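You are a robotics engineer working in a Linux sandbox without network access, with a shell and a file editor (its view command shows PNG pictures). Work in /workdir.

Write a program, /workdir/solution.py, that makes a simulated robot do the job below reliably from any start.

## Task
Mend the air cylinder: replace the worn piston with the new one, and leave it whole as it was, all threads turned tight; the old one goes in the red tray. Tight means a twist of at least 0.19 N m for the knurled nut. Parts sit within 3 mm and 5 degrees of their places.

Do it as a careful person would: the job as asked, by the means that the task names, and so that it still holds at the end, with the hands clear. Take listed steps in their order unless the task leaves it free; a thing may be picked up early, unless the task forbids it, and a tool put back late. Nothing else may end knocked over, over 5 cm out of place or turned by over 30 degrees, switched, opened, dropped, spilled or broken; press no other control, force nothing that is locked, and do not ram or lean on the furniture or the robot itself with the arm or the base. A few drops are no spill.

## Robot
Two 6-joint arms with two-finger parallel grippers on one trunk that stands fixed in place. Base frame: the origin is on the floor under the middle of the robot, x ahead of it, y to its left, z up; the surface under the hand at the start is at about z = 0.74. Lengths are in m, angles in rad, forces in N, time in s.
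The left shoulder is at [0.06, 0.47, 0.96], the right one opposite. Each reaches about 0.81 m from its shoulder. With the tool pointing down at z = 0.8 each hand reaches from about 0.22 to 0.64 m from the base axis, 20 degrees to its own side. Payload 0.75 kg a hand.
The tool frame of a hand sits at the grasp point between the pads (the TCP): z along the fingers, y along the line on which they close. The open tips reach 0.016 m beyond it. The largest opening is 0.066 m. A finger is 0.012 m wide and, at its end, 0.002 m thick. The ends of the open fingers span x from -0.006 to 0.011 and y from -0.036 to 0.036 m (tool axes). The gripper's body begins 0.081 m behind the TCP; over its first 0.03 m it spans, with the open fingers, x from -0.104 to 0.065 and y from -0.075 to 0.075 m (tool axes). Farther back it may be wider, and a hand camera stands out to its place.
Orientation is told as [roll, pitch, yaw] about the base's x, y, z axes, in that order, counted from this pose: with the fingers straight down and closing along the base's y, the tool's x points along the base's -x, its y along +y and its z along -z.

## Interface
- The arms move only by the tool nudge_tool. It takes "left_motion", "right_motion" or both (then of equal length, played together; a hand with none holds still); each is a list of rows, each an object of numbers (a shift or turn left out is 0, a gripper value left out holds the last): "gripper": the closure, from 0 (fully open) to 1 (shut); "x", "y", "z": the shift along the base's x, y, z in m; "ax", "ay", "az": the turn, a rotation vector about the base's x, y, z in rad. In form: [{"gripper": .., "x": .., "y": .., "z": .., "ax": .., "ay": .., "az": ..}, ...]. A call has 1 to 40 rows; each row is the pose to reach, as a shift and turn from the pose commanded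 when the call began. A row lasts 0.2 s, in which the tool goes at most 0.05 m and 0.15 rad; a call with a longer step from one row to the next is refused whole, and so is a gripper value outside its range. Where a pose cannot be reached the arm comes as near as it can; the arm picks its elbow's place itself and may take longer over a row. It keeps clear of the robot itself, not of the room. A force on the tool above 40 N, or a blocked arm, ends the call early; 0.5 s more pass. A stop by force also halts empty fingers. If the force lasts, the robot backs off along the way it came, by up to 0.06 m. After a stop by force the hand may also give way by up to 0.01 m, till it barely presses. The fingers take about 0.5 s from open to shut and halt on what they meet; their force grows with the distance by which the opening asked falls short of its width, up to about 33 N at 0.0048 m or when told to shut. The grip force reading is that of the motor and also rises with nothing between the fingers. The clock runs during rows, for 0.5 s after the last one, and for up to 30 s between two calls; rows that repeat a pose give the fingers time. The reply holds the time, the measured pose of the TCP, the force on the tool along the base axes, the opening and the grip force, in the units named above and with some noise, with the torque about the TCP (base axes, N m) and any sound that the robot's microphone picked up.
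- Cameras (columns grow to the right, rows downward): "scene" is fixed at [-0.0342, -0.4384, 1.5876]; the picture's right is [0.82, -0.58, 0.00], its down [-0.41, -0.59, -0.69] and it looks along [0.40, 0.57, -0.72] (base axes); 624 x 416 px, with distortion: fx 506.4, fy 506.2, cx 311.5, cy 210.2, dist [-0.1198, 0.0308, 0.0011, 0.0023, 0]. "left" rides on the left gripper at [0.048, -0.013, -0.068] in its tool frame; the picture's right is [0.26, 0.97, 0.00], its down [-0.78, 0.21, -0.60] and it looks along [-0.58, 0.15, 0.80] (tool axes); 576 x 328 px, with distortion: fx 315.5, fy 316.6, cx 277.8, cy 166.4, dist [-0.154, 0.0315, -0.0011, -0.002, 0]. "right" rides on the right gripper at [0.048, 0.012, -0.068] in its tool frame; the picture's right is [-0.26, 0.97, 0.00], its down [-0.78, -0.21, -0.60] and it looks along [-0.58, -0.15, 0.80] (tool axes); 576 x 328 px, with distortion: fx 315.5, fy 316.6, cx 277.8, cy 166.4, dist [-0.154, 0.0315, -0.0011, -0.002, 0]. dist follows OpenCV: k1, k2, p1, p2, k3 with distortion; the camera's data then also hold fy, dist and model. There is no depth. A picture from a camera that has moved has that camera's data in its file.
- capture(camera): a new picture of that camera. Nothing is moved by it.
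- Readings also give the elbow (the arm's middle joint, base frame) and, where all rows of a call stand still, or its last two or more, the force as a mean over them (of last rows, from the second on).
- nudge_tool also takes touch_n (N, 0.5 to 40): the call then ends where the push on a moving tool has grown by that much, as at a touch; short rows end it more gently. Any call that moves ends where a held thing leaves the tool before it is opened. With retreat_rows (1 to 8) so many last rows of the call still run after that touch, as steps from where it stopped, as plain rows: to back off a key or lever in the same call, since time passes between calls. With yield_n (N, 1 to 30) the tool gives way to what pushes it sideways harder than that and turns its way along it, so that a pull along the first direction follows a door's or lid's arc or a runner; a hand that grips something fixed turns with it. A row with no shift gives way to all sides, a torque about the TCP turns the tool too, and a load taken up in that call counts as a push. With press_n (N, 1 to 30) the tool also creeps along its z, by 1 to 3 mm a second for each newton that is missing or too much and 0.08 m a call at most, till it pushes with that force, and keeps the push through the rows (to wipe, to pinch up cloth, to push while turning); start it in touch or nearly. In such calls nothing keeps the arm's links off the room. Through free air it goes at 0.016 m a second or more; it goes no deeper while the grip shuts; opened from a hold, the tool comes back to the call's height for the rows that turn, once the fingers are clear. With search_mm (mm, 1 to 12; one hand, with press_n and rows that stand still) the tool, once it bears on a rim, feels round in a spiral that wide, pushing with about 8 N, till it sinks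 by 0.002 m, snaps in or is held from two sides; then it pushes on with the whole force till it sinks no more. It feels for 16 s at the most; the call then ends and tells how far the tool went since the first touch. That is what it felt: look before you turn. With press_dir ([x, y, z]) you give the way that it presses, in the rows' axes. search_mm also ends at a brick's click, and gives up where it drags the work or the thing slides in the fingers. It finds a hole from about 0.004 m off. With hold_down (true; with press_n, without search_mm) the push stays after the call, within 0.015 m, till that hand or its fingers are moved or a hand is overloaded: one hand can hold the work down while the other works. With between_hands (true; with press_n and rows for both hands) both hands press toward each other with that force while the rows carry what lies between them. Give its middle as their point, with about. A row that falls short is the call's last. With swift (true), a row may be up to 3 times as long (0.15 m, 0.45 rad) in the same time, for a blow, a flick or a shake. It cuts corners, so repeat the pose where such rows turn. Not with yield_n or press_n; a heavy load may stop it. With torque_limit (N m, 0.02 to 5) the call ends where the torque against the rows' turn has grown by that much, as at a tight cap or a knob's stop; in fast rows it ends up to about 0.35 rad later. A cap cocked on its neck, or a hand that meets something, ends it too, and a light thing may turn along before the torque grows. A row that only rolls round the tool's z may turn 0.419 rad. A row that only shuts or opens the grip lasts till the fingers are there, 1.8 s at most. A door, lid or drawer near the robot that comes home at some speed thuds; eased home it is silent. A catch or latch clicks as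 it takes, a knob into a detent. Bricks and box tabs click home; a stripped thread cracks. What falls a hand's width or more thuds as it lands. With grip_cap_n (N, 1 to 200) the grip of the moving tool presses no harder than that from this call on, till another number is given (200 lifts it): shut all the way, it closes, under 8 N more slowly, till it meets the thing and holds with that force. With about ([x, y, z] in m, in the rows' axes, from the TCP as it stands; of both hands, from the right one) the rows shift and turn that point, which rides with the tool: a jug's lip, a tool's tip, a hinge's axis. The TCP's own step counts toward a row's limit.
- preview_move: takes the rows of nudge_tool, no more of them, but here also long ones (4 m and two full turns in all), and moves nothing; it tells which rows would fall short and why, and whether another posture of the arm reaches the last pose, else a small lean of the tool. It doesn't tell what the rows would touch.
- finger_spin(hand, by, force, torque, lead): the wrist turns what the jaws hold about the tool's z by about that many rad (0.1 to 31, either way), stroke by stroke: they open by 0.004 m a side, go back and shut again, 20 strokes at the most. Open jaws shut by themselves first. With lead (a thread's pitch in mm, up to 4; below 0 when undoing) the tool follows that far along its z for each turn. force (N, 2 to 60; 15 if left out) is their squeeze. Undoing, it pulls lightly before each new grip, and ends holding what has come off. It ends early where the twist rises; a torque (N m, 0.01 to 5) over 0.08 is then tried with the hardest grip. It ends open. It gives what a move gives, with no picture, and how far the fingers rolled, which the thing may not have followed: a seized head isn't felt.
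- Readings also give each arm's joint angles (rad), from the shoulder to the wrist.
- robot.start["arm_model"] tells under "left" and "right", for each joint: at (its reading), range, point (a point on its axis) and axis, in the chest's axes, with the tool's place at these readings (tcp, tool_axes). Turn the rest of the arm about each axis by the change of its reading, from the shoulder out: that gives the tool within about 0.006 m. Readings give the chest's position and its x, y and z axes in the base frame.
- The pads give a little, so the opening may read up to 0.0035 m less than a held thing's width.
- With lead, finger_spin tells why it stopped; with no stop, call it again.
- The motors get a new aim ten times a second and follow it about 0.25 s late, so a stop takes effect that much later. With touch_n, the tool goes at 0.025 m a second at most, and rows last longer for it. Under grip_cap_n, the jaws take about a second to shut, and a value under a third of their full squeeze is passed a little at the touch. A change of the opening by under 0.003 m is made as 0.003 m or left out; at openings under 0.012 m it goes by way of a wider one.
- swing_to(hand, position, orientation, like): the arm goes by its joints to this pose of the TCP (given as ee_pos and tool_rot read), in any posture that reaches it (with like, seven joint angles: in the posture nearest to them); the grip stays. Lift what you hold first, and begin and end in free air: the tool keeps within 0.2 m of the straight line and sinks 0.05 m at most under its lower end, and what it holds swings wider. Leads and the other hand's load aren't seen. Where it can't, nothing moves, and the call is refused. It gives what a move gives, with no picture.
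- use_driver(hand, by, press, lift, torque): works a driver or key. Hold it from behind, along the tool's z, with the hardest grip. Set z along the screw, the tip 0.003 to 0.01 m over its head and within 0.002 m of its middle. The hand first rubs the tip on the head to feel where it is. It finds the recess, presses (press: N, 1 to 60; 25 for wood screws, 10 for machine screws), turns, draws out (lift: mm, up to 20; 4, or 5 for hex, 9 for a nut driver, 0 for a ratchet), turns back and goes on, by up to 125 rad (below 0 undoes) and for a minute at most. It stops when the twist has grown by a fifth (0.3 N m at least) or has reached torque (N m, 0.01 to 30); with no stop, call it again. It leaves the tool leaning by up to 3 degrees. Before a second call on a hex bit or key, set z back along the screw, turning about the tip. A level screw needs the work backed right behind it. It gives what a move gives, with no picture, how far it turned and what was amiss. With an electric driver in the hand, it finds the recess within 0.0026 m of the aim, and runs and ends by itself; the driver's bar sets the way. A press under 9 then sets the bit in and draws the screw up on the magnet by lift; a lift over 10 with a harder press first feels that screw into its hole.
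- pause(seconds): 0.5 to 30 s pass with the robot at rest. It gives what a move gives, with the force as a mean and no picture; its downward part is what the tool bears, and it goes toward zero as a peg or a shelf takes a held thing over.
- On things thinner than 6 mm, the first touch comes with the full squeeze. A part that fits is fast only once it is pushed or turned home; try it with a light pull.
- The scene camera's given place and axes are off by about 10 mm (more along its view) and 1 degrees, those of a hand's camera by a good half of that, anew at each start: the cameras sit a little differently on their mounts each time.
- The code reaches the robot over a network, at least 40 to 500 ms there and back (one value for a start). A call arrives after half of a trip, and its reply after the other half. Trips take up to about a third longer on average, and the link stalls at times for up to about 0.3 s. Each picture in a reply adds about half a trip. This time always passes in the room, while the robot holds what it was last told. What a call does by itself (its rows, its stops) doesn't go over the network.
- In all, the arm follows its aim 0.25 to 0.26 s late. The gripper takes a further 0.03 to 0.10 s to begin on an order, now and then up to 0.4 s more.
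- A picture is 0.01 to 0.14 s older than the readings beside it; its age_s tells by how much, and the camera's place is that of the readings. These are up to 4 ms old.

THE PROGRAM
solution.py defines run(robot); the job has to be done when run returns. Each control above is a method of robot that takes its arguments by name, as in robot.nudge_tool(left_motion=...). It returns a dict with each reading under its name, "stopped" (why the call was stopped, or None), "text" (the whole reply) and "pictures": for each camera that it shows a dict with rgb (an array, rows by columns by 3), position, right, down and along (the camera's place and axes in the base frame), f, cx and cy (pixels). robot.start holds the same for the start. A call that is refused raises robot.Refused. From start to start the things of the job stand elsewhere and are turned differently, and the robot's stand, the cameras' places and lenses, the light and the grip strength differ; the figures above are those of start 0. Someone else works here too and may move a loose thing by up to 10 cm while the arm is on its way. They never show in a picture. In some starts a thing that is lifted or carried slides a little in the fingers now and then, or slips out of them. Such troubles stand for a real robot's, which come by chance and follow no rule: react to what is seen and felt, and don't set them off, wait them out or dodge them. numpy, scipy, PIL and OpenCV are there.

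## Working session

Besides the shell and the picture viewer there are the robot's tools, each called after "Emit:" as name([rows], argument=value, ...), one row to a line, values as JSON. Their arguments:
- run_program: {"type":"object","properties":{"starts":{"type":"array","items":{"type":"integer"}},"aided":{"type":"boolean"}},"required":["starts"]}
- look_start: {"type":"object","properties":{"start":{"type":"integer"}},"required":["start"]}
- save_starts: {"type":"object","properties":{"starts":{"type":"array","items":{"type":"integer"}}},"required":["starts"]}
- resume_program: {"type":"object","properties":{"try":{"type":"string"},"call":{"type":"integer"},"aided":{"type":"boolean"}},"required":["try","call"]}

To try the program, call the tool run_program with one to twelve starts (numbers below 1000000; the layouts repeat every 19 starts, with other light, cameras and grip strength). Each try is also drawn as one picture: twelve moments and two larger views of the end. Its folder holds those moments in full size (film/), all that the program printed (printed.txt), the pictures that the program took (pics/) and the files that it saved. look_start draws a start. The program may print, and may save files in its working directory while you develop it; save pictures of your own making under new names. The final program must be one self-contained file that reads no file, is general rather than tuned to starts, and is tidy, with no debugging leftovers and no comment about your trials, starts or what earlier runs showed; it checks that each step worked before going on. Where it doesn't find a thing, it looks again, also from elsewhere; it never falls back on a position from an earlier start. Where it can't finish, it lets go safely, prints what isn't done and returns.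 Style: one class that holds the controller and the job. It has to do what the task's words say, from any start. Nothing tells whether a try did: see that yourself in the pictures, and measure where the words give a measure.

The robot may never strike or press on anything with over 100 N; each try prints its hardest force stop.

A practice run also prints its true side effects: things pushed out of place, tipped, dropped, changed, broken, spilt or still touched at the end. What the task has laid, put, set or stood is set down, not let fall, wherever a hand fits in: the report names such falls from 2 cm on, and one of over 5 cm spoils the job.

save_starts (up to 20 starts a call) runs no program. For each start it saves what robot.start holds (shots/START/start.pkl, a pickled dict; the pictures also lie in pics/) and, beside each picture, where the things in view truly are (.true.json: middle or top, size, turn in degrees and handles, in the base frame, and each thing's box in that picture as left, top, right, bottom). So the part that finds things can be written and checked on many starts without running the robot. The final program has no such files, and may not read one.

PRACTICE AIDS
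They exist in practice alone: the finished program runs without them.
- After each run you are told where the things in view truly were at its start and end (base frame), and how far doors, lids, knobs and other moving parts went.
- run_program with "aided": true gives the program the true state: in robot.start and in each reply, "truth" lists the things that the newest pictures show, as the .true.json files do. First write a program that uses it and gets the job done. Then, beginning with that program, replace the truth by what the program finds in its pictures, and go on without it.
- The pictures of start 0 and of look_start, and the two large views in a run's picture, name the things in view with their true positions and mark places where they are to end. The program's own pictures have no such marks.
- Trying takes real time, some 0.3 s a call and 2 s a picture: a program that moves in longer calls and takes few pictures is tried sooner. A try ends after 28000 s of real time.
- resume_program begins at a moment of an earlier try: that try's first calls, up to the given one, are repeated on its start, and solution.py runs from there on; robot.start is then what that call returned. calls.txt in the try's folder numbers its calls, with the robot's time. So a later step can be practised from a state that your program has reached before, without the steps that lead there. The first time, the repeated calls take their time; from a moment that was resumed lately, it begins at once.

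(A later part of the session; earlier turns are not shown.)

```bash
cd /workdir; cat src/c_parts.py src/d_ctrl.py
```

```text
# ---------------------------------------------------------------------------------- the parts
# The cylinder's and the head's frames lie in the head's top face, a nut's and a piston's in its foot.

HEAD_TOP = 0.098                              # above the bench
STUDS = [np.array([x, y, 0.0]) for x, y in ((-0.038, -0.038), (0.038, 0.038), (-0.038, 0.038), (0.038, -0.038))]
STUD_TOP = 0.014
THREAD = 0.0075                               # a nut's travel from the start of the thread to its seat
LEAD = 0.00125 / (2 * np.pi)                  # its travel for each radian
MOUTH_TOP = -0.016
BORE_FLOOR = -0.068
ROD_TOP = 0.057
TRAY_SIZE = np.array([0.15, 0.14, 0.03])
TRAY_FLOOR = 0.004

BODY = [box((-0.056, -0.072, -HEAD_TOP), (0.056, 0.072, -0.088)), plate(0.05, 0.05, 0.008, -0.088, BORE_FLOOR),
        rod((0, 0), 0.045, BORE_FLOOR, MOUTH_TOP), *(rod(stud, 0.0036, BORE_FLOOR, 0.0, ends=(False, False)) for stud in STUDS)]
MOUTH = [ring((0, 0), 0.0422, MOUTH_TOP)]
COVER = [plate(0.05, 0.05, 0.0085, -0.016, 0.0), rod((0, 0), 0.018, 0.0, 0.0168)]
TRAY = [box(TRAY_SIZE * (-0.5, -0.5, 0) + inset, TRAY_SIZE * (0.5, 0.5, 1) - cut) for inset, cut in
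        (((0, 0, 0), (0, 0, 0.026)), ((0.144, 0, 0), 0), ((0, 0.134, 0), 0), (0, (0.144, 0, 0)), (0, (0, 0.134, 0)))]


def nut_shapes(centre):
    return [rod(centre, 0.01225, 0.006, 0.017, dark=1), ring(centre, 0.0044, 0.017),
            rod(centre, 0.008, 0.0, 0.006, ends=(True, False)), ring(centre, 0.0045, 0.0)]


# foot, contact, tips: heights of the underside, of the grip's middle and of the fingers' ends;
# width, span: the opening when held and when approached; leans: how far the hand can lean to set it down;
# swing: the step in which its pivoting in the fingers is searched; sway: lean kept in hand to right it;
# draw: the lift that frees it from the cylinder; stops: heights above its seat where it may stay;
# sunk: how many of its shapes are out of sight on its seat; ledge: where on the cylinder it may land;
# yaws: the turns to search when it stands; stances: the tilts at which it can rest, each with its leeway;
# margin: the distance to keep from the bench's edge; away: that from the cylinder, when it is put aside;
# patch: points of its body, whose colour, beside the bench's, is under light and within blue.
NUT = dict(shapes=nut_shapes((0, 0)), foot=0.0, contact=0.0115, tips=0.002, width=0.0238, span=0.034, weight=0.0,
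           leans=(-0.62, 0.75), swing=0.15, sway=0.0, draw=0.012, stops=(0, 0.0025, 0.005, THREAD, 0.011),
           sunk=0, ledge=0.0, yaws=(0,), stances=((0, 0.012), (np.pi / 2, 0.012), (0.87, 0.08), (np.pi, 0.012)),
           margin=0.11, away=0.0)
HEAD = dict(shapes=COVER + [ring((0, 0), 0.0084, 0.0172)] + [ring(stud, 0.0046, 0.0) for stud in STUDS],
            foot=-0.016, contact=0.011, tips=0.0025, width=0.0357, span=0.052, weight=5.0,
            leans=(-0.6, 0.75), swing=0.07, sway=0.1, draw=0.09, stops=(0, 0.01, 0.02, 0.03),
            sunk=0, ledge=0.03, yaws=(0, -0.15, 0.15, -0.3, 0.3, -0.45, 0.45, -0.6, 0.6, -0.75, 0.75), stances=((0, 0.012),),
            patch=circle((0, 0), 0.034, -0.004)[:, :3], margin=0.08, away=0.24, light=3.0, blue=(1.25, 3.0))
PISTON = dict(shapes=[rod((0, 0), 0.0395, 0.0015, 0.02), rod((0, 0), 0.008, 0.02, 0.1235)],
              foot=0.0, contact=0.098, tips=0.086, width=0.0155, span=0.044, weight=4.5,
              leans=(-1.1, 1.1), swing=0.05, sway=0.06, draw=0.1, stops=(0, 0.017, 0.034, 0.05),
              sunk=1, ledge=MOUTH_TOP, yaws=(0,), stances=((0, 0.012), (1.865, 0.03), (0.4, 0.15)),
              patch=circle((0, 0), 0.026, 0.012)[:, :3], margin=0.1, away=0.0, light=3.0, blue=(1.33, 3.0))
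WORN_PISTON = dict(PISTON, light=1.0, blue=(1.07, 1.33))


def make_part(name, kind, seat):
    outline = np.concatenate([shape.corners for shape in kind["shapes"] if shape.planes is not None] + [[kind["foot"] * UP]])
    return Record(name=name, seat=frame(seat), pose=None, seated=not kind["sunk"], dropped=False, outline=outline,
                  half=outline[:, 0].max(), hand=hand_points(kind["span"]), **kind)


def middle_of(part):
    """The point by which a part is gripped."""
    return apply(part.pose, part.contact * UP)


def agrees(part, pose):
    """Whether a pose is about the one that a part is believed to have."""
    return part.pose is not None and norm(pose[:3, 3] - part.pose[:3, 3]) < 0.012 and pose[:3, 2] @ part.pose[:3, 2] > 0.9


def heights_of(part):
    return apply(part.pose, part.outline)[:, 2]


def is_sound(part):
    """Whether a part stands upright, and did not get there by a fall."""
    return is_upright(part.pose) and not part.dropped


def resting(part, point, axes):
    """The pose with these axes in which a part rests on a point."""
    return frame(point - np.r_[part.contact * axes[:2, 2], (part.outline @ axes[2]).min()], axes)


def gripping(part, axes, aside=0.003):
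    """The tool's pose with these axes round a part, as deep as the fingertips may go."""
    floor = part.pose[2, 3] + part.tips if is_upright(part.pose) else heights_of(part).min() + 0.0015
    middle = np.r_[middle_of(part)[:2], max(middle_of(part)[2], floor + 0.007)]
    pose = frame(middle, axes) @ frame((-aside, 0, part.contact - part.tips - TIP))
    excess = max(floor - apply(pose, part.hand[:4])[:, 2].min(), 0)
    return pose @ frame((0, 0, excess / axes[2, 2]))


def crowding(part, tool, things):
    """How much of the hand, opened for a part, comes within a centimetre of the bench or of these things."""
    points = apply(tool, part.hand)
    return norm((0.01 - np.r_[gaps(points, things), points[4:, 2] - TABLE]).clip(min=0))


class CylinderRepair:
    """Controls both arms and does the job."""

    def __init__(self, robot):
        self.robot = robot
        self.reading = robot.start
        self.arms = {hand: self.make_arm(hand) for hand in HANDS}
        self.nuts = [make_part("nut", NUT, stud) for stud in STUDS]
        self.head = make_part("head", HEAD, (0, 0, 0))
        self.worn = make_part("worn piston", WORN_PISTON, (0, 0, BORE_FLOOR))
        self.new = make_part("new piston", PISTON, (0, 0, BORE_FLOOR))
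        self.parts = self.nuts + [self.head, self.worn, self.new]
        self.cylinder = self.tray = None
        self.reserved = []
        self.bench, self.inland = np.zeros(GRID.shape[:2], bool), np.zeros(GRID.shape[:2])
        self.corrections = {camera: np.eye(4) for camera in HANDS + ("scene",)}

    # ------------------------------------------------------------------------------ arm state

    def make_arm(self, hand):
        """The arm's model, with the wrist's roll counted about the tool's z, so that it tightens on either arm."""
        model, chest = self.robot.start["arm_model"][hand], np.array(self.robot.start["chest position"])
        axes = np.array(model["axis"])[JOINTS]
        tool = frame(model["tcp"] + chest, Rotation.from_matrix(np.array(model["tool_axes"]).T).as_matrix())
        signs = np.r_[np.ones(5), np.sign(axes[5] @ tool[:3, 2])]
        arm = Record(axes=axes * (signs / np.linalg.norm(axes, axis=1))[:, None], signs=signs, tool=tool,
                     points=np.array(model["point"])[JOINTS] + chest, zero=np.array(model["at"])[JOINTS] * signs,
                     limits=np.array(model["range"])[JOINTS].T,
                     errors=np.zeros(15), covariance=None, sightings=[], mount=None, belief=None,
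                     sag=SAG.copy(), strength=STRENGTH, part=None, grip=None, load=0.0, parked=False, setbacks=0)
        arm.limits[0, 2] = STRAIGHT_ELBOW
        arm.command = arm.angles = self.read_angles(arm, hand)
        return arm

    def read_pose(self, hand):
        axes = Rotation.from_euler("xyz", self.reading[hand + "_tool_rot"]).as_matrix() @ TOOL_DOWN
        return frame(self.reading[hand + "_ee_pos"], axes)

    def read_angles(self, arm, hand):
        """Joint angles refined by the tool's pose, which reads more finely."""
        angles, pose = np.array(self.reading[hand + "_joint angles"])[JOINTS] * arm.signs, self.read_pose(hand)
        now, jacobian = forward(arm, angles)
        weighted = jacobian.T * np.array([1e-4] * 3 + [1e-3] * 3) ** -2.0
        return angles + np.linalg.solve(weighted @ jacobian + np.eye(6) * 1e-3 ** -2, weighted @ pose_error(pose, now))

    def call(self, name, **arguments):
        try:
            reply = getattr(self.robot, name)(**arguments)
        except self.robot.Refused as refusal:
            raise RuntimeError("the robot refused a call: %s" % refusal) from refusal
        if "left_ee_pos" in reply:
            self.reading = reply
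            for hand, arm in self.arms.items():
                arm.angles = self.read_angles(arm, hand)
                if arm.part:
                    arm.part.pose = self.true_pose(hand) @ arm.grip
        return reply

    def true_pose(self, hand, angles=None, errors=None):
        """Where the tool truly is: the readings, corrected by the joints' and the base's errors."""
        arm = self.arms[hand]
        errors = arm.errors if errors is None else errors
        return shifted(forward(arm, (arm.angles if angles is None else angles) + errors[:6])[0], errors[6:9])

    def solve(self, hand, goal, near=None):
        """The joint readings at which the tool truly has this pose; without near, with the wrist wound as it needs to be."""
        arm = self.arms[hand]
        for start in [np.r_[arm.angles[:5], roll] for roll in (0, -2, 2)] if near is None else [near]:
            angles, error = backward(arm, shifted(goal, -arm.errors[6:9]), start + arm.errors[:6])
            if error < 1e-3:
                return angles - arm.errors[:6]
        raise RuntimeError("a pose is out of the %s arm's reach" % hand)

    def can_reach(self, hand, *poses):
        with suppress(RuntimeError):
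            return all(self.stretch(hand, pose) < STRETCH + 0.002
                       and not meets_platform(forward(self.arms[hand], self.solve(hand, pose))[0]) for pose in poses)
        return False

    def opening(self, hand):
        return self.reading[hand + "_opening"]

    def shoulder(self, hand):
        return self.arms[hand].points[1] + self.arms[hand].errors[6:9]

    def outward(self, hand, point):
        """The bearing of a point from the arm's shoulder."""
        return bearing(point - self.shoulder(hand))

    def stretch(self, hand, pose):
        return norm(apply(pose, (0, 0, -WRIST)) - self.shoulder(hand))

    def moment(self, hand, pose, load):
        wrist, tip = apply(pose, [(0, 0, -WRIST), (0, 0, 0)]) - self.arms[hand].points[1]
        return shoulder_moment(norm(wrist[:2]), wrist[2], norm(tip[:2]), load)

    def least_lean(self, hand, point, load=0.0):
        """How far the fingers must lean outward to lift a load at a point; below zero where there is some to spare."""
        away, leans = point - self.shoulder(hand), np.arange(-0.2, 1.0, 0.005)
        out, up = norm(away[:2]) - WRIST * np.sin(leans), away[2] + WRIST * np.cos(leans)
        excess = np.maximum(np.hypot(out, up) - STRETCH, shoulder_moment(out, up, norm(away[:2]), load) - self.arms[hand].strength)
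        return float(leans[excess < 0].min(initial=1.0 + max(excess[-1], 0)))

    def reachable(self, hand, pose, about=None):
        """The pose, leant outward about a point as far as the arm's reach requires."""
        about = pose[:3, 3] if about is None else about
        axis = np.cross(heading(self.outward(hand, about)), UP)
        for lean in np.arange(0, 1.2, 0.004):
            leant = turned_about(pose, about, lean * axis)
            if self.stretch(hand, leant) < STRETCH + 0.001:
                return leant
        raise RuntimeError("a place is out of the %s arm's reach" % hand)

    # ------------------------------------------------------------------------------ motion

    def send(self, hand, commands, opening=None, **options):
        """Play joint commands as rows of tool poses, after a row for a new opening; tells whether all ran."""
        arm = self.arms[hand]
        origin, rows, last = forward(arm, arm.command)[0], [], np.zeros(3)
        if opening is not None:
            rows.append({"gripper": float(np.clip(1 - opening / FULL_OPENING, 0, 1))})
        for command in commands:
            step = pose_error(forward(arm, command)[0], origin)
            other = step[3:] * (1 - 2 * np.pi / max(norm(step[3:]), 1e-9))
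            last = step[3:] = min(step[3:].copy(), other, key=lambda vector: norm(vector - last))
            rows.append(dict(zip(("x", "y", "z", "ax", "ay", "az"), step.tolist())))
        arm.parked = False
        reply = self.call("nudge_tool", **{hand + "_motion": rows}, **options)
        stopped = reply["stopped"] or "out of reach" in reply["text"]
        if stopped:
            self.anchor(hand)
        elif commands:
            arm.command = commands[-1]
        if arm.part and not self.holds(hand, arm.part):
            part, arm.part, arm.load = arm.part, None, 0.0
            self.note_fall(part)
            raise RuntimeError("the %s slipped out of the fingers" % part.name)
        return not stopped

    def note_fall(self, part):
        """Expect a part that has left the fingers on what was under it."""
        point, over = part.pose[:3, 3], apart(part.pose, self.cylinder) < 0.06
        height = self.cylinder[2, 3] + part.ledge if over else TABLE - part.foot
        part.pose = frame(np.r_[point[:2], min(height, point[2])], turn(bearing(part.pose[:3, 0]) * UP))
        part.dropped = True

    def holds(self, hand, part):
        return 0.6 * part.width < self.opening(hand) < part.width + 0.005

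    def holding_command(self, hand, angles):
        """The command under which the arm rests at these angles with its load."""
        arm = self.arms[hand]
        pose, jacobian = forward(arm, angles)
        return angles + arm.sag + SAG_BY_MOMENT * self.moment(hand, pose, 0.0) + jacobian[2] * arm.load / STIFFNESS

    def anchor(self, hand):
        """Give the arm an absolute aim where it stands, so that its commanded pose is known exactly."""
        arm = self.arms[hand]
        arm.command = self.holding_command(hand, arm.angles)
        pose = forward(arm, arm.command)[0]
        with suppress(RuntimeError):
            self.call("swing_to", hand=hand, position=pose[:3, 3].tolist(), like=np.insert(arm.command * arm.signs, 2, 0.0).tolist(),
                      orientation=Rotation.from_matrix(pose[:3, :3] @ TOOL_DOWN).as_euler("xyz").tolist())

    def follow(self, hand, poses, opening=None, learn=False):
        """Lead the tool through these true poses, one row each, pushing the joints through their friction."""
        arm = self.arms[hand]
        angles, commands = arm.angles, []
        lead = arm.command - self.holding_command(hand, angles)
        for pose in poses:
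            following = self.solve(hand, pose, angles)
            friction = FRICTION + FRICTION_BY_MOMENT * self.moment(hand, pose, arm.load)
            lead = np.clip(np.clip(lead, -friction, friction) + (following - angles) * friction / 0.0015, -friction, friction)
            angles = following
            commands.append(self.holding_command(hand, angles) + lead)
        commands = short_steps(arm, commands + [commands[-1], commands[-1], commands[-1] - 0.8 * lead])
        for first in range(0, len(commands), 39):
            if not self.send(hand, commands[first:first + 39], None if first else opening):
                if arm.load:
                    arm.strength = min(arm.strength, max(self.moment(hand, self.read_pose(hand), arm.load) - 0.06, 1.0))
                raise RuntimeError("the %s arm was held up" % hand)
        if learn and not arm.load:
            arm.sag += 0.1 * np.clip(angles - arm.angles, -0.01, 0.01)

    def move(self, hand, *goals, speed=0.12, **options):
        """Go straight from goal to goal, easing in and out."""
        starts = (self.true_pose(hand),) + goals
        self.follow(hand, [pose for a, b in zip(starts, goals) for pose in eased(a, b, speed)], **options)

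    def rise(self, hand, height, speed=0.08, **options):
        self.move(hand, self.reachable(hand, raised(self.true_pose(hand), height)), speed=speed, **options)

    def roll(self, hand, angle, step=0.4, rise=0.0, **options):
        """Turn the wrist's last joint to this angle, the rest of the arm only rising."""
        arm = self.arms[hand]
        goal = np.r_[backward(arm, raised(forward(arm, arm.command)[0], rise), arm.command)[0][:5], angle]
        count = int(abs(angle - arm.command[5]) / step) + 1
        return self.send(hand, list(np.linspace(arm.command, goal, count + 1)[1:]), **options)

    def set_opening(self, hand, opening):
        self.send(hand, [], opening)

    def travel(self, hand, goal, opening=None):
        """Go to a pose, passing above all that stands on the bench, once the other arm is out of the way."""
        for other in HANDS:
            if other != hand and self.cylinder is not None:
                self.park(other)
        self.cross(hand, goal, opening)

    def cross(self, hand, goal, opening=None):
        arm, start = self.arms[hand], self.true_pose(hand)
        lowest = apply(arm.grip, arm.part.outline) if arm.part else np.array([TIP * UP])
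        tops = [heights_of(part).max() for part in self.parts if part.pose is not None and part is not arm.part]
        height = max([TABLE + HEAD_TOP + STUD_TOP] + tops) + 0.018 - min((lowest @ pose[2, :3]).min() for pose in (start, goal))
        winding, way = self.solve(hand, goal)[5], [goal]
        unwind = abs(winding - arm.angles[5]) > 1.2
        if apart(start, goal) > 0.03 or angle_between(start, goal) > 0.6 or unwind:
            if start[2, 3] < height - 0.005:
                self.rise(hand, height - start[2, 3], 0.12)
            if goal[2, 3] < height - 0.005:
                way.insert(0, self.reachable(hand, raised(goal, height - goal[2, 3])))
            self.anchor(hand)
        if unwind:
            self.roll(hand, winding)
        self.move(hand, *way, speed=0.15, opening=opening, learn=True)

    def park(self, hand):
        """Take a hand to its own side, from where its camera overlooks the work."""
        arm = self.arms[hand]
        if not arm.parked:
            side = np.sign(self.shoulder(hand)[1])
            self.cross(hand, tool_pose(self.shoulder(hand) + (0.24, -0.03 * side, 0.1), -0.9 * side, 0.5), FULL_OPENING)
            arm.parked = True

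    # ------------------------------------------------------------------------------ calibration

    def calibrate_camera(self, hand):
        """Find the camera's place on the hand from the open fingers in its picture."""
        arm, view = self.arms[hand], make_view(self.call("capture", camera=hand)["pictures"][hand])
        nominal, fingers = inverse(view.pose) @ self.read_pose(hand), finger_edges(self.opening(hand))

        def edges_at(pose):
            return fingers[in_view(view, project(view, apply(pose, fingers[:, :3])))]

        guesses = slide_edges(view, edges_at, [raised(nominal, z) for z in np.arange(-0.024, 0.025, 0.003)], 60, 4)
        fit = max((fit_edges(view, edges_at, guess, [0.01] * 3 + [0.008] * 3, (10, 7, 5, 3, 2, 2), nominal)
                   for guess in guesses), key=lambda fit: fit.score)
        arm.mount = inverse(fit.pose)
        arm.belief = np.diag(np.array([0.05, 0.004, 0.004, 0.06, 0.06, 0.04, 0.02, 0.02, 0.005] + [0.01] * 6) ** -2.0)
        arm.belief[9:, 9:] += fit.information
        arm.covariance = np.linalg.inv(arm.belief)
        return fit.score > 0.75

    def camera_pose(self, hand, angles=None, errors=None):
        arm = self.arms[hand]
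        errors = arm.errors if errors is None else errors
        return self.true_pose(hand, angles, errors) @ offset(errors[9:]) @ arm.mount

    def mount(self, hand):
        return offset(self.arms[hand].errors[9:]) @ self.arms[hand].mount

    def look(self, camera):
        """A new picture; for a hand, with the camera's true pose and the fingers noted."""
        view = make_view(self.call("capture", camera=camera)["pictures"][camera])
        view.camera = camera
        if camera in HANDS:
            view.pose, view.angles = self.camera_pose(camera), self.arms[camera].angles
            add_fingers(view, self.mount(camera), self.opening(camera))
        return view

    def overview(self):
        """Pictures from the scene camera and from the parked hands."""
        views = [self.look(camera) for camera in ["scene"] + [hand for hand in HANDS if self.arms[hand].parked]]
        for view in views:
            view.pose = self.corrections[view.camera] @ view.pose
        return views

    def sensitivity(self, hand, angles):
        """How the cylinder seems displaced, in its own frame, for each of the arm's errors."""
        errors = self.arms[hand].errors
        base = inverse(self.cylinder) @ self.camera_pose(hand, angles)
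        return np.stack([offset_of(base @ inverse(self.camera_pose(hand, angles, errors + 1e-5 * unit)) @ self.cylinder)
                         for unit in np.eye(len(errors))], 1) / 1e-5

    def recalibrate(self, hand):
        """Fit the arm's errors to all its sightings of the cylinder."""
        arm = self.arms[hand]
        for _ in range(2 if len(arm.sightings) < 4 else 1):
            total, pull = arm.belief.copy(), -arm.belief @ arm.errors
            for seen in arm.sightings:
                miss = offset_of(inverse(self.cylinder) @ self.camera_pose(hand, seen.angles) @ seen.pose)
                if len(arm.sightings) < 5:
                    seen.jacobian = self.sensitivity(hand, seen.angles)
                total += seen.jacobian.T @ seen.weight @ seen.jacobian
                pull += seen.jacobian.T @ seen.weight @ miss
            arm.covariance = np.linalg.inv(total)
            arm.errors = arm.errors + arm.covariance @ pull

    def cylinder_shapes(self):
        shapes = BODY + (COVER if self.head.seated else MOUTH)
        for nut, stud in zip(self.nuts, STUDS):
            shapes += nut_shapes(stud) if nut.seated else [rod(stud, 0.004, 0.0, STUD_TOP - 0.0004, ends=(False, True))]
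        return shapes

    def loose_shapes(self, but=None):
        return [(part.shapes, part.pose) for part in self.parts if part.pose is not None and not part.seated and part is not but]

    def sight_cylinder(self, view, search=False):
        """Fit the cylinder in a hand's picture and improve that arm's calibration by it."""
        hand, arm, shapes = view.camera, self.arms[view.camera], self.cylinder_shapes()
        expected = inverse(view.pose) @ self.cylinder
        jacobian = self.sensitivity(hand, view.angles)
        noise = np.diag(np.array([0.0003] * 3 + [0.0012] * 3) ** 2)
        spread = 4 * jacobian @ arm.covariance @ jacobian.T + 25 * noise
        covers = [(other, inverse(view.pose) @ pose) for other, pose in self.loose_shapes()]

        def edges_at(pose):
            return visible_edges(view, shapes, pose, covers)

        def best(guesses, windows=(10, 8, 6, 4, 3, 2, 2)):
            fits = [fit_edges(view, edges_at, guess, spread, windows, expected) for guess in guesses]
            return max(fits + [no_fit(expected)], key=merit)

        if search:
            trials = [shifted(expected @ frame(axes=turn(yaw * UP)), expected[:3, 3] * scale)
                      for yaw in (-0.07, 0, 0.07) for scale in (-0.06, 0, 0.06)]
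            rough = best(slide_edges(view, edges_at, trials, 80)).pose
            fit = best([rough] + [rough @ frame(axes=turn(0.09 * heading(k * np.pi / 3))) for k in range(6)])
        else:
            fit = best([expected], (5, 3, 2, 2))
        if fit.score < (0.68 if search else 0.55) or fit.count < 60:
            return False
        weight = fit.information @ np.linalg.inv(np.eye(6) + noise @ fit.information)
        arm.sightings.append(Record(angles=view.angles, pose=fit.pose, weight=weight, jacobian=jacobian))
        self.recalibrate(hand)
        view.pose = self.camera_pose(hand, view.angles)
        return True

    def view_pose(self, hand, point, distance, swing=0.0, lean=0.0):
        """A tool pose from which the camera sees the point clear of the fingers."""
        out = self.outward(hand, point)
        pose = turned_about(tool_pose(point, out + swing), point, lean * np.cross(heading(out), UP))
        pose = pose @ frame((0.3 * distance + 0.012, 0, -distance))
        return self.reachable(hand, raised(pose, 0.01), point) @ frame((0, 0, 0.01))

    def calibrate_arm(self, hand):
        """Look at the cylinder from several sides; tells whether it was there."""
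        arm = self.arms[hand]
        for distance, swing, lean in ((0.14, 0, 0.1), (0.12, 0.9, 0), (0.13, 0, 0.3), (0.12, -0.9, 0), (0.17, 0.4, 0.2), (0.17, -0.4, 0)):
            if len(arm.sightings) < 4:
                self.travel(hand, self.view_pose(hand, self.cylinder[:3, 3], distance, swing, lean))
                view = self.look(hand)
                if self.sight_cylinder(view, search=True) and len(arm.sightings) > 2:
                    self.note_bench(view)
        return len(arm.sightings) > 2
```

```bash
cd /workdir; sed -n 1,360p src/e_job.py
```

```text
    # ------------------------------------------------------------------------------ finding things

    def note_bench(self, view):
        self.bench |= is_bench(top_view(view, TABLE), self.cylinder[:3, 3])
        cells = cv2.findNonZero(cv2.morphologyEx(self.bench.astype(np.uint8), cv2.MORPH_OPEN, np.ones((9, 9))))
        if cells is not None:
            whole = cv2.fillConvexPoly(np.zeros(self.bench.shape, np.uint8), cv2.convexHull(cells), 1)
            self.inland = cv2.distanceTransform(whole, cv2.DIST_L2, 5) * CELL

    def sweep(self, middle, radius):
        """Pictures of the bench round a point: from above it, from afar, then from all round."""
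        for step in [np.zeros(3)] + [radius * heading(angle) for angle in np.arange(6) * np.pi / 3]:
            point = np.r_[np.clip((middle + step)[0], 0.28, 0.56), np.clip((middle + step)[1], -0.35, 0.35), TABLE]
            hand = min(HANDS, key=lambda hand: norm(point - self.shoulder(hand)))
            if any(arm.part for arm in self.arms.values()):
                break
            self.travel(hand, self.view_pose(hand, point, 0.28), FULL_OPENING)
            yield self.look(hand)
            if not step.any():
                yield from self.overview()

    def find_cylinder(self):
        """Find the cylinder in an overview, and confirm it from close by with both hands."""
        middle = (self.shoulder("left") + self.shoulder("right")) / 2 + (0.36, 0, 0)
        for view in chain(self.overview(), self.sweep(middle, 0.17)):
            places = scan_places(view, TABLE + HEAD_TOP, middle, 0.35)
            for yaws in ((0,), np.arange(1, 12) * np.pi / 12):
                poses = [frame(place, turn(yaw * UP)) for place in places for yaw in yaws]
                fit = fit_standing(view, self.cylinder_shapes(), poses, 22, [0.01, 0.01, 0.015, 0.03, 0.03, 0.1])
                if fit.score > 0.6 and fit.count > 300:
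                    self.cylinder = frame(np.r_[fit.place[:2, 3], TABLE + HEAD_TOP], turn(bearing(fit.place[:3, 0]) * UP))
                    for part in self.nuts + [self.head, self.worn]:
                        part.pose = self.cylinder @ part.seat
                    if all(self.calibrate_arm(hand) for hand in HANDS):
                        return
                    for arm in self.arms.values():
                        arm.sightings, arm.errors, arm.covariance = [], np.zeros(15), np.linalg.inv(arm.belief)
                    break
        raise RuntimeError("the cylinder is not to be found")

    def covers(self, part):
        return [(self.cylinder_shapes(), self.cylinder)] + self.loose_shapes(part)

    def unhidden(self, view, nut, height):
        """The pixels in which a nut at this height could show."""
        things = self.covers(nut) if height < TABLE + 0.04 else [(other.shapes, other.pose) for other in self.nuts if other is not nut]
        return (view.free > 0) & ~covered(view, things)

    def plausibility(self, view, part, height, wrong=()):
        """A measure, 0 to 1, for poses at this height: could the part be there, away from the wrong points, and does it look so?"""
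        bench = bench_colour(view, self.cylinder[:3, 3])
        usable = self.unhidden(view, part, height) if part.name == "nut" else None

        def measure(pose):
            middle, outline = apply(pose, part.contact * UP), apply(pose, part.outline)
            away = middle - self.cylinder[:3, 3]
            if away[0] > 0.22 or abs(away[1]) > 0.38 or any(norm((middle - point)[:2]) < 0.012 for point in wrong):
                return 0.0
            if height > TABLE + 0.04 and apart(pose, self.cylinder) > 0.065:
                return 0.0
            if agrees(part, pose) and is_sound(part):
                return 1.0
            if gaps(outline, [(BODY + COVER * self.head.seated, self.cylinder)]).min() < -0.008:
                return 0.0
            return float(has_tone(view, part, pose, bench)) if usable is None else darkness(view, part, pose, usable)

        return measure

    def fit_resting(self, view, part, points, stance, reach, wrong=()):
        """The best fit of a part that rests in this stance within reach, in pixels, of one of these level points."""
        (tilt, leeway), spin = stance, bearing((self.cylinder if part.pose is None else part.pose)[:3, 0])
        yaws = np.arange(0, 2 * np.pi, 3 * part.swing / np.sin(tilt)) if tilt else part.yaws
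        poses = [resting(part, point, turn((spin + yaw) * UP) @ turn((0, tilt, 0))) for point in points for yaw in yaws]
        spread = spread_about(frame(part.contact * UP, turn((0, -tilt, 0))), [0.006, 0.006, 0.001 + 0.04 * leeway, leeway, leeway, 0.2])
        return fit_standing(view, part.shapes, poses, reach, spread, self.covers(part), self.plausibility(view, part, points[0][2], wrong))

    def spot_nut(self, view, nut, wrong):
        """About where a view shows a nut that has strayed, on the bench or on the head, or None."""
        on_head = GRID[np.abs(GRID - self.cylinder[:3, 3])[..., :2].max(-1) < 0.05] + self.cylinder[2, 3] * UP
        near = (self.inland > 0) & (np.abs(GRID - self.cylinder[:3, 3])[..., :2] < (0.2, 0.36)).all(-1)
        best = (0.55, None)
        for points in (GRID[near] + TABLE * UP, on_head):
            score = spottiness(view, points, self.unhidden(view, nut, points[0, 2])) - 0.5 * np.linalg.norm(points - middle_of(nut), axis=1)
            for point in wrong:
                score[np.linalg.norm((points - point)[:, :2], axis=1) < 0.015] = 0
            if score.max() > best[0]:
                peak = (score > score.max() - 0.1) & (np.linalg.norm(points - points[score.argmax()], axis=1) < 0.015)
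                best = (score.max(), frame(points[peak].mean(0)))
        return best[1]

    def scan(self, view, part, wrong=(), stances=3):
        """The pose of a part that is somewhere in a view, on the bench or on the cylinder, or None."""
        if part.name == "nut":
            return self.spot_nut(view, part, wrong)
        middle, radius = (self.cylinder, 0.45) if part.pose is None else (part.pose, 0.3)
        levels = [scan_places(view, TABLE, middle[:3, 3], radius)]
        if part.dropped:
            levels.append(apply(self.cylinder, list(product((-0.033, 0, 0.033), (-0.033, 0, 0.033), [part.ledge + part.foot]))))
        for stance, points in product(part.stances[:stances], filter(len, levels)):
            fit = self.fit_resting(view, part, points, stance, 22, wrong)
            if fit.score > 0.62 and merit(fit) > 6:
                return fit.place
        return None

    def fit_near(self, view, part):
        """The pose of a part near its last known place, on the cylinder or on the bench, or None."""
        heights, fits = [TABLE], []
        if apart(part.pose, self.cylinder) < 0.09:
            for height in part.stops:
                fits.append(fit_standing(view, part.shapes[part.sunk:], [raised(self.cylinder @ part.seat, height)], 0,
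                                         [0.0007, 0.0007, 0.003, 0.015, 0.015, 0.02], self.covers(part)))
                fits[-1].score += 0.08
            heights.append(self.cylinder[2, 3] + part.ledge + part.foot)
        if max([fit.score for fit in fits], default=0) < 0.8:
            fits.append(max((self.fit_resting(view, part, [np.r_[middle_of(part)[:2], height]], stance, 50)
                             for height, stance in product(heights, part.stances)), key=merit))
        fit = max(fits, key=lambda fit: fit.score * (fit.count > 25))
        return fit.place if fit.score > (0.56 if part.dropped else 0.6) and fit.count > 25 else None

    def look_pose(self, hand, part, lean):
        """A pose short of the grip on a part and clear of all else, from which the hand's camera sees all of it."""
        grasp, things = self.grasp_pose(hand, part, lean), self.obstacles(part)
        if not is_upright(part.pose) or abs(slant(inverse(grasp) @ part.pose) - lean) > 0.25:
            pose = grasp @ frame((0, 0, -0.045))
        else:
            pose = shifted(grasp, 0.05 * UP - part.contact * (0.2 + np.sin(tilt_of(grasp))) * heading(yaw_of(grasp)))
        pose = self.reachable(hand, pose)
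        while gaps(apply(pose, part.hand), things).min() < 0.003:
            pose = self.reachable(hand, raised(pose, 0.01))
        return pose

    def locate(self, part, plan):
        """Bring a hand above a part and fix the part's pose; returns the plan made for it there."""
        part.seated, first, wrong = False, part.pose, []
        views = self.sweep(part.pose[:3, 3], 0.12)
        for _ in range(12):
            trip = plan(part) if is_sound(part) else self.trip_to_look(part)
            self.travel(trip.hand, self.look_pose(trip.hand, part, min(trip.lean, MAX_LEAN)), part.span + 0.004)
            view = self.look(trip.hand)
            if apart(part.pose, self.cylinder) < 0.09:
                self.sight_cylinder(view)
            pose = self.fit_near(view, part)
            if pose is not None and agrees(part, pose):
                part.pose = pose
                return trip
            if pose is None:
                wrong += [middle_of(part)] * (part.pose is not first)
                pose = next((pose for view in chain([view], views) if (pose := self.scan(view, part, wrong)) is not None), None)
                if pose is None:
                    break
                part.dropped |= part.name == "nut"
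            part.pose = pose
        part.pose = first
        raise RuntimeError("the %s is not to be found" % part.name)

    def blanked(self, view):
        """The view without the worn piston, whose colour is much like the bench's."""
        view.free[silhouette(view, [apply(inverse(view.pose) @ self.worn.pose, 1.08 * self.worn.shapes[0].corners)])] = 0
        return view

    def watch(self):
        """Note from afar whether the tray or the new piston has been moved."""
        views = self.overview()
        if self.on_bench(self.new):
            pose = self.scan(views[0], self.new, stances=1)
            self.new.pose = self.new.pose if pose is None else pose
        pose = fit_tray([self.blanked(view) for view in views], self.tray[:3, 3], self.tray)
        self.tray = self.tray if pose is None else pose

    def find_tray(self, views):
        """Fix the tray's pose from these views, or from more if they leave it in doubt."""
        middle = (self.cylinder if self.tray is None else self.tray)[:3, 3]
        for more in chain([[]], ([view] for view in self.sweep(middle, 0.2))):
            views = views + more
            pose = fit_tray([self.blanked(view) for view in views], middle, self.tray)
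            if pose is not None:
                self.tray = pose
                return
        raise RuntimeError("the red tray is not to be found")

    # ------------------------------------------------------------------------------ planning

    def obstacles(self, part):
        return self.covers(part) + [(TRAY, self.tray)]

    def height_on_seat(self, part, pose=None):
        """How far above its seat a part is, or infinity if it is not on that seat's axis."""
        seat, pose = self.cylinder @ part.seat, part.pose if pose is None else pose
        if pose is None or apart(pose, seat) > 0.003 or pose[2, 3] < seat[2, 3] - 0.005 or not is_upright(pose):
            return np.inf
        return pose[2, 3] - seat[2, 3]

    def home(self, part):
        """Where a part is to end."""
        return raised(self.tray, TRAY_FLOOR) if part is self.worn else self.cylinder @ part.seat

    def lean_at(self, hand, part, pose, lifting):
        """The least lean with which an arm takes a part from this pose, or only lowers it there."""
        lift, sway = 0.03, 0.0
        if self.height_on_seat(part, pose) < np.inf:
            pose, lift, sway, lifting = self.cylinder @ part.seat, part.draw, part.sway, True
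        point = pose[:3, 3] + (part.tips + TIP) * UP
        return max(self.least_lean(hand, point + lift * UP) + sway, self.least_lean(hand, point, part.weight * lifting), 0.0)

    def trip(self, part, start, end):
        """The arm and the lean that serve best to take a part from one pose to another."""
        trips = []
        for hand, arm in self.arms.items():
            lean = max(self.lean_at(hand, part, start, True), self.lean_at(hand, part, end, False))
            over_rod = max(heading(self.outward(hand, self.cylinder[:3, 3])) @ apply(frame(axes=self.cylinder[:3, :3]), part.seat[:3, 3]), 0)
            cost = lean * (1 + 30 * over_rod) + 0.1 * norm(start[:3, 3] - self.shoulder(hand)) + 0.015 * arm.parked + 0.05 * arm.setbacks
            cost += 0.5 * max(norm(end[:2, 3] - self.shoulder(hand)[:2]) - 0.56, 0)
            trips.append(Record(hand=hand, lean=lean, cost=cost, place=end, home=False))
        return min(trips, key=lambda trip: trip.cost)

    def trip_to_look(self, part):
        return self.trip(part, part.pose, part.pose)

    def trip_aside(self, part):
        """The trip to that free place which makes both it and the later trip home easiest."""
        options = []
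        for place in self.free_places(part, self.cylinder):
            there, onward = self.trip(part, part.pose, place), self.trip(part, place, self.home(part))
            there.cost += onward.cost + 2 * max(onward.lean - MAX_LEAN, 0) + 0.3 * abs(apart(place, self.cylinder) - part.away) + self.exposure(part, place)
            there.onward = onward.lean
            options.append(there)
        if not options:
            raise RuntimeError("there is no free place for the %s" % part.name)
        return min(options, key=lambda trip: trip.cost)

    def trip_home(self, part):
        """The trip home or, where that takes too much lean, to a place from which it takes less."""
        direct = self.trip(part, part.pose, self.home(part))
        direct.home = True
        if direct.lean > MAX_LEAN:
            with suppress(RuntimeError):
                aside = self.trip_aside(part)
                if aside.onward < direct.lean - 0.1:
                    return aside
        return direct

    def exposure(self, part, place):
        """A cost for places so near the bench's edge that a part which falls there might go over it."""
        return 2 * max(part.margin - self.inland[cell_of(place[:3, 3])], 0)

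    def grasp_pose(self, hand, part, lean):
        """The tool's pose for gripping a part, clear of other things; after setbacks, another than the best."""
        out, things, fitted = self.outward(hand, part.pose[:3, 3]), self.obstacles(part), self.height_on_seat(part) < np.inf
        if part is self.head:
            yaws = [self.outward(hand, self.cylinder[:3, 3]) + bearing(part.pose[:3, 0]) - bearing(self.cylinder[:3, 0])]
        else:
            yaws = [out] if fitted else out + SWINGS[np.abs(SWINGS) * lean < 0.25]
        poses = [self.reachable(hand, gripping(part, tool_pose(UP, yaw, lean)[:3, :3]), middle_of(part)) for yaw in yaws]
        poses.sort(key=lambda pose: round(crowding(part, pose, things) + 0.01 * (tilt_of(pose) - lean), 3))
        if fitted:
            return poses[0]
        options = (pose for pose in chain(poses * bool(is_upright(part.pose)), self.other_grasps(hand, part))
                   if gaps(apply(pose, part.hand[4:]), things).min() > 0.002 and self.can_reach(hand, pose))
        return [poses[0], *islice(options, 1 + self.arms[hand].setbacks // 2)][-1]

    def other_grasps(self, hand, part):
        """Grips from all sides on a fallen or cramped part: first those that have room and let it be stood up."""
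        things, axis, options = self.obstacles(part), part.pose[:3, 2], []
        for yaw, lean, side in product(bearing(axis) + np.arange(16) * np.pi / 8, (0.06, 0.35, 0.62, 0.75), (1, -1)):
            along = tool_pose(UP, yaw, lean)[:3, 2]
            across = side * np.cross(along, axis) / max(norm(np.cross(along, axis)), 1e-9)
            if abs(across[2]) < 0.36 and across.any():
                pose = gripping(part, np.c_[np.cross(across, along), across, along])
                held = slant(inverse(pose) @ part.pose)
                cost = crowding(part, pose, things) + crowding(part, pose @ frame((0, 0, -0.045)), things)
                cost += 0.02 * abs(held - np.clip(held, *part.leans)) + 0.02 * abs(across[2]) + 0.003 * lean
                options.append((cost + 0.001 * angle_between(pose, self.true_pose(hand)), pose))
        yield from (pose for _, pose in sorted(options, key=lambda option: option[0]))

    def carrying(self, hand, target, yaw=None):
        """The tool's pose that puts the held part at the target; a round part may be turned to suit the yaw."""
        arm = self.arms[hand]
        pose = target @ inverse(arm.grip)
        if arm.part is not self.head:
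            yaw = self.outward(hand, target[:3, 3]) if yaw is None else yaw
            pose = turned_about(pose, target[:3, 3], (yaw - yaw_of(pose)) * UP)
        return self.reachable(hand, pose, apply(target, arm.part.foot * UP))

    def placing(self, hand, place, yaw):
        """The tool's pose that rests the held part on a place: upright if the hand can lean so far, else on its side or top."""
        arm = self.arms[hand]
        wanted = wrap(slant(arm.grip) - np.array([0, 1, -1, 2]) * np.pi / 2)
        leans = wanted.clip(*arm.part.leans)
        lean = leans[np.abs(wanted - leans).clip(min=0.4).argmin()]
        return resting(arm.part, apply(place, arm.part.foot * UP), (tool_pose(UP, yaw, lean) @ arm.grip)[:3, :3]) @ inverse(arm.grip)

    def free_places(self, part, near):
        """Poses in which the part would stand on bare bench, clear of all else, the nearest to a pose first."""
        cells = GRID[::2, ::2] + TABLE * UP
        room = cv2.distanceTransform(self.bench.astype(np.uint8), cv2.DIST_L2, 5)[::2, ::2] * CELL
        free = (room > max(part.half, 0.03)) & (np.abs(cells[..., 1] - self.cylinder[1, 3]) < 0.365 - part.half)
        cells = cells[free & (cells[..., 0] > 0.26 + part.half / 2) & (cells[..., 0] < self.cylinder[0, 3] + 0.1)]
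        things = self.obstacles(part) + [(shapes, pose) for shapes, pose in self.reserved if shapes is not part.shapes]
        cells = cells[gaps(cells + 0.008 * UP, things) > max(part.half + 0.012, 0.04)]
        corners = (part.shapes[0].corners[::2] * (1, 1, 0) + 0.008 * UP) @ self.cylinder[:3, :3].T
        cells = cells[gaps(cells[:, None] + corners, things).min(1) > 0.01] - part.foot * UP
        return [frame(cell, self.cylinder[:3, :3]) for cell in cells[np.linalg.norm(cells - near[:3, 3], axis=1).argsort()]]

    # ------------------------------------------------------------------------------ handling

    def pick(self, hand, part, lean):
        """Grip a located part and lift it free."""
        arm, fitted = self.arms[hand], self.height_on_seat(part) < np.inf
        if fitted and part.name == "nut":
            self.unscrew(hand, part)
        else:
            grasp = self.grasp_pose(hand, part, lean)
            if not fitted and gaps(apply(grasp, part.hand), [(self.cylinder_shapes(), self.cylinder)]).min() < 0:
                raise RuntimeError("there is no room to grip the %s" % part.name)
            above = self.reachable(hand, raised(grasp, 0.03))
            if angle_between(above, self.true_pose(hand)) > 0.6:
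                self.travel(hand, above)
            self.move(hand, above, grasp, speed=0.06, opening=part.span, learn=True)
            self.set_opening(hand, 0.0)
        if not self.holds(hand, part):
            raise RuntimeError("the fingers missed the %s" % part.name)
        grip = inverse(self.true_pose(hand)) @ part.pose
        arm.part, arm.load = part, part.weight
        for other in self.arms.values():
            other.setbacks = 0
        arm.grip = shifted(grip, (0, -apply(grip, part.contact * UP)[1], 0))
        pose = self.true_pose(hand)
        nearer = max(self.moment(hand, pose, arm.load) - arm.strength - 0.02, 0) / 2
        if nearer and not fitted:
            self.move(hand, shifted(pose, -nearer * heading(self.outward(hand, pose[:3, 3]))), speed=0.03)
        lift = 0.03 if is_upright(part.pose) else 0.02 + part.contact
        self.rise(hand, max(part.draw - self.height_on_seat(part), lift), 0.04)
        self.measure_grip(hand)

    def measure_grip(self, hand):
        """See how the held part now lies in the fingers; returns the picture."""
        arm, view = self.arms[hand], self.look(hand)
        part, back = arm.part, inverse(self.mount(hand))
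        contact = apply(arm.grip, part.contact * UP)
        spread = spread_about(inverse(arm.grip) @ frame(contact), [0.003, 0.0008, 0.003, 0.02, part.swing, 0.02])

        def edges_at(pose):
            return visible_edges(view, part.shapes, pose)

        guesses = [back @ turned_about(arm.grip, contact, (0, step * part.swing, 0)) for step in (0, -1, 1, -2, 2, -3, 3)]
        fits = [fit_edges(view, edges_at, guess, spread, (6, 4, 3, 2, 2)) for guess in guesses]
        if max(fit.score for fit in fits) < 0.75:
            guesses = [back @ shifted(turned_about(arm.grip, contact, (0, angle, 0)), slide * UP)
                       for angle in np.arange(-0.9, 0.91, part.swing) for slide in (-0.004, 0, 0.004, 0.008)]
            fits += [fit_edges(view, edges_at, guess, spread) for guess in slide_edges(view, edges_at, guesses, 24, 6)]
        fit = max(fits, key=merit)
        if fit.score > 0.45:
            arm.grip = inverse(back) @ fit.pose
            part.pose = self.true_pose(hand) @ arm.grip
        return view

    def release(self, hand):
        """Hand the part's weight over, open the fingers and draw them off."""
        arm = self.arms[hand]
```

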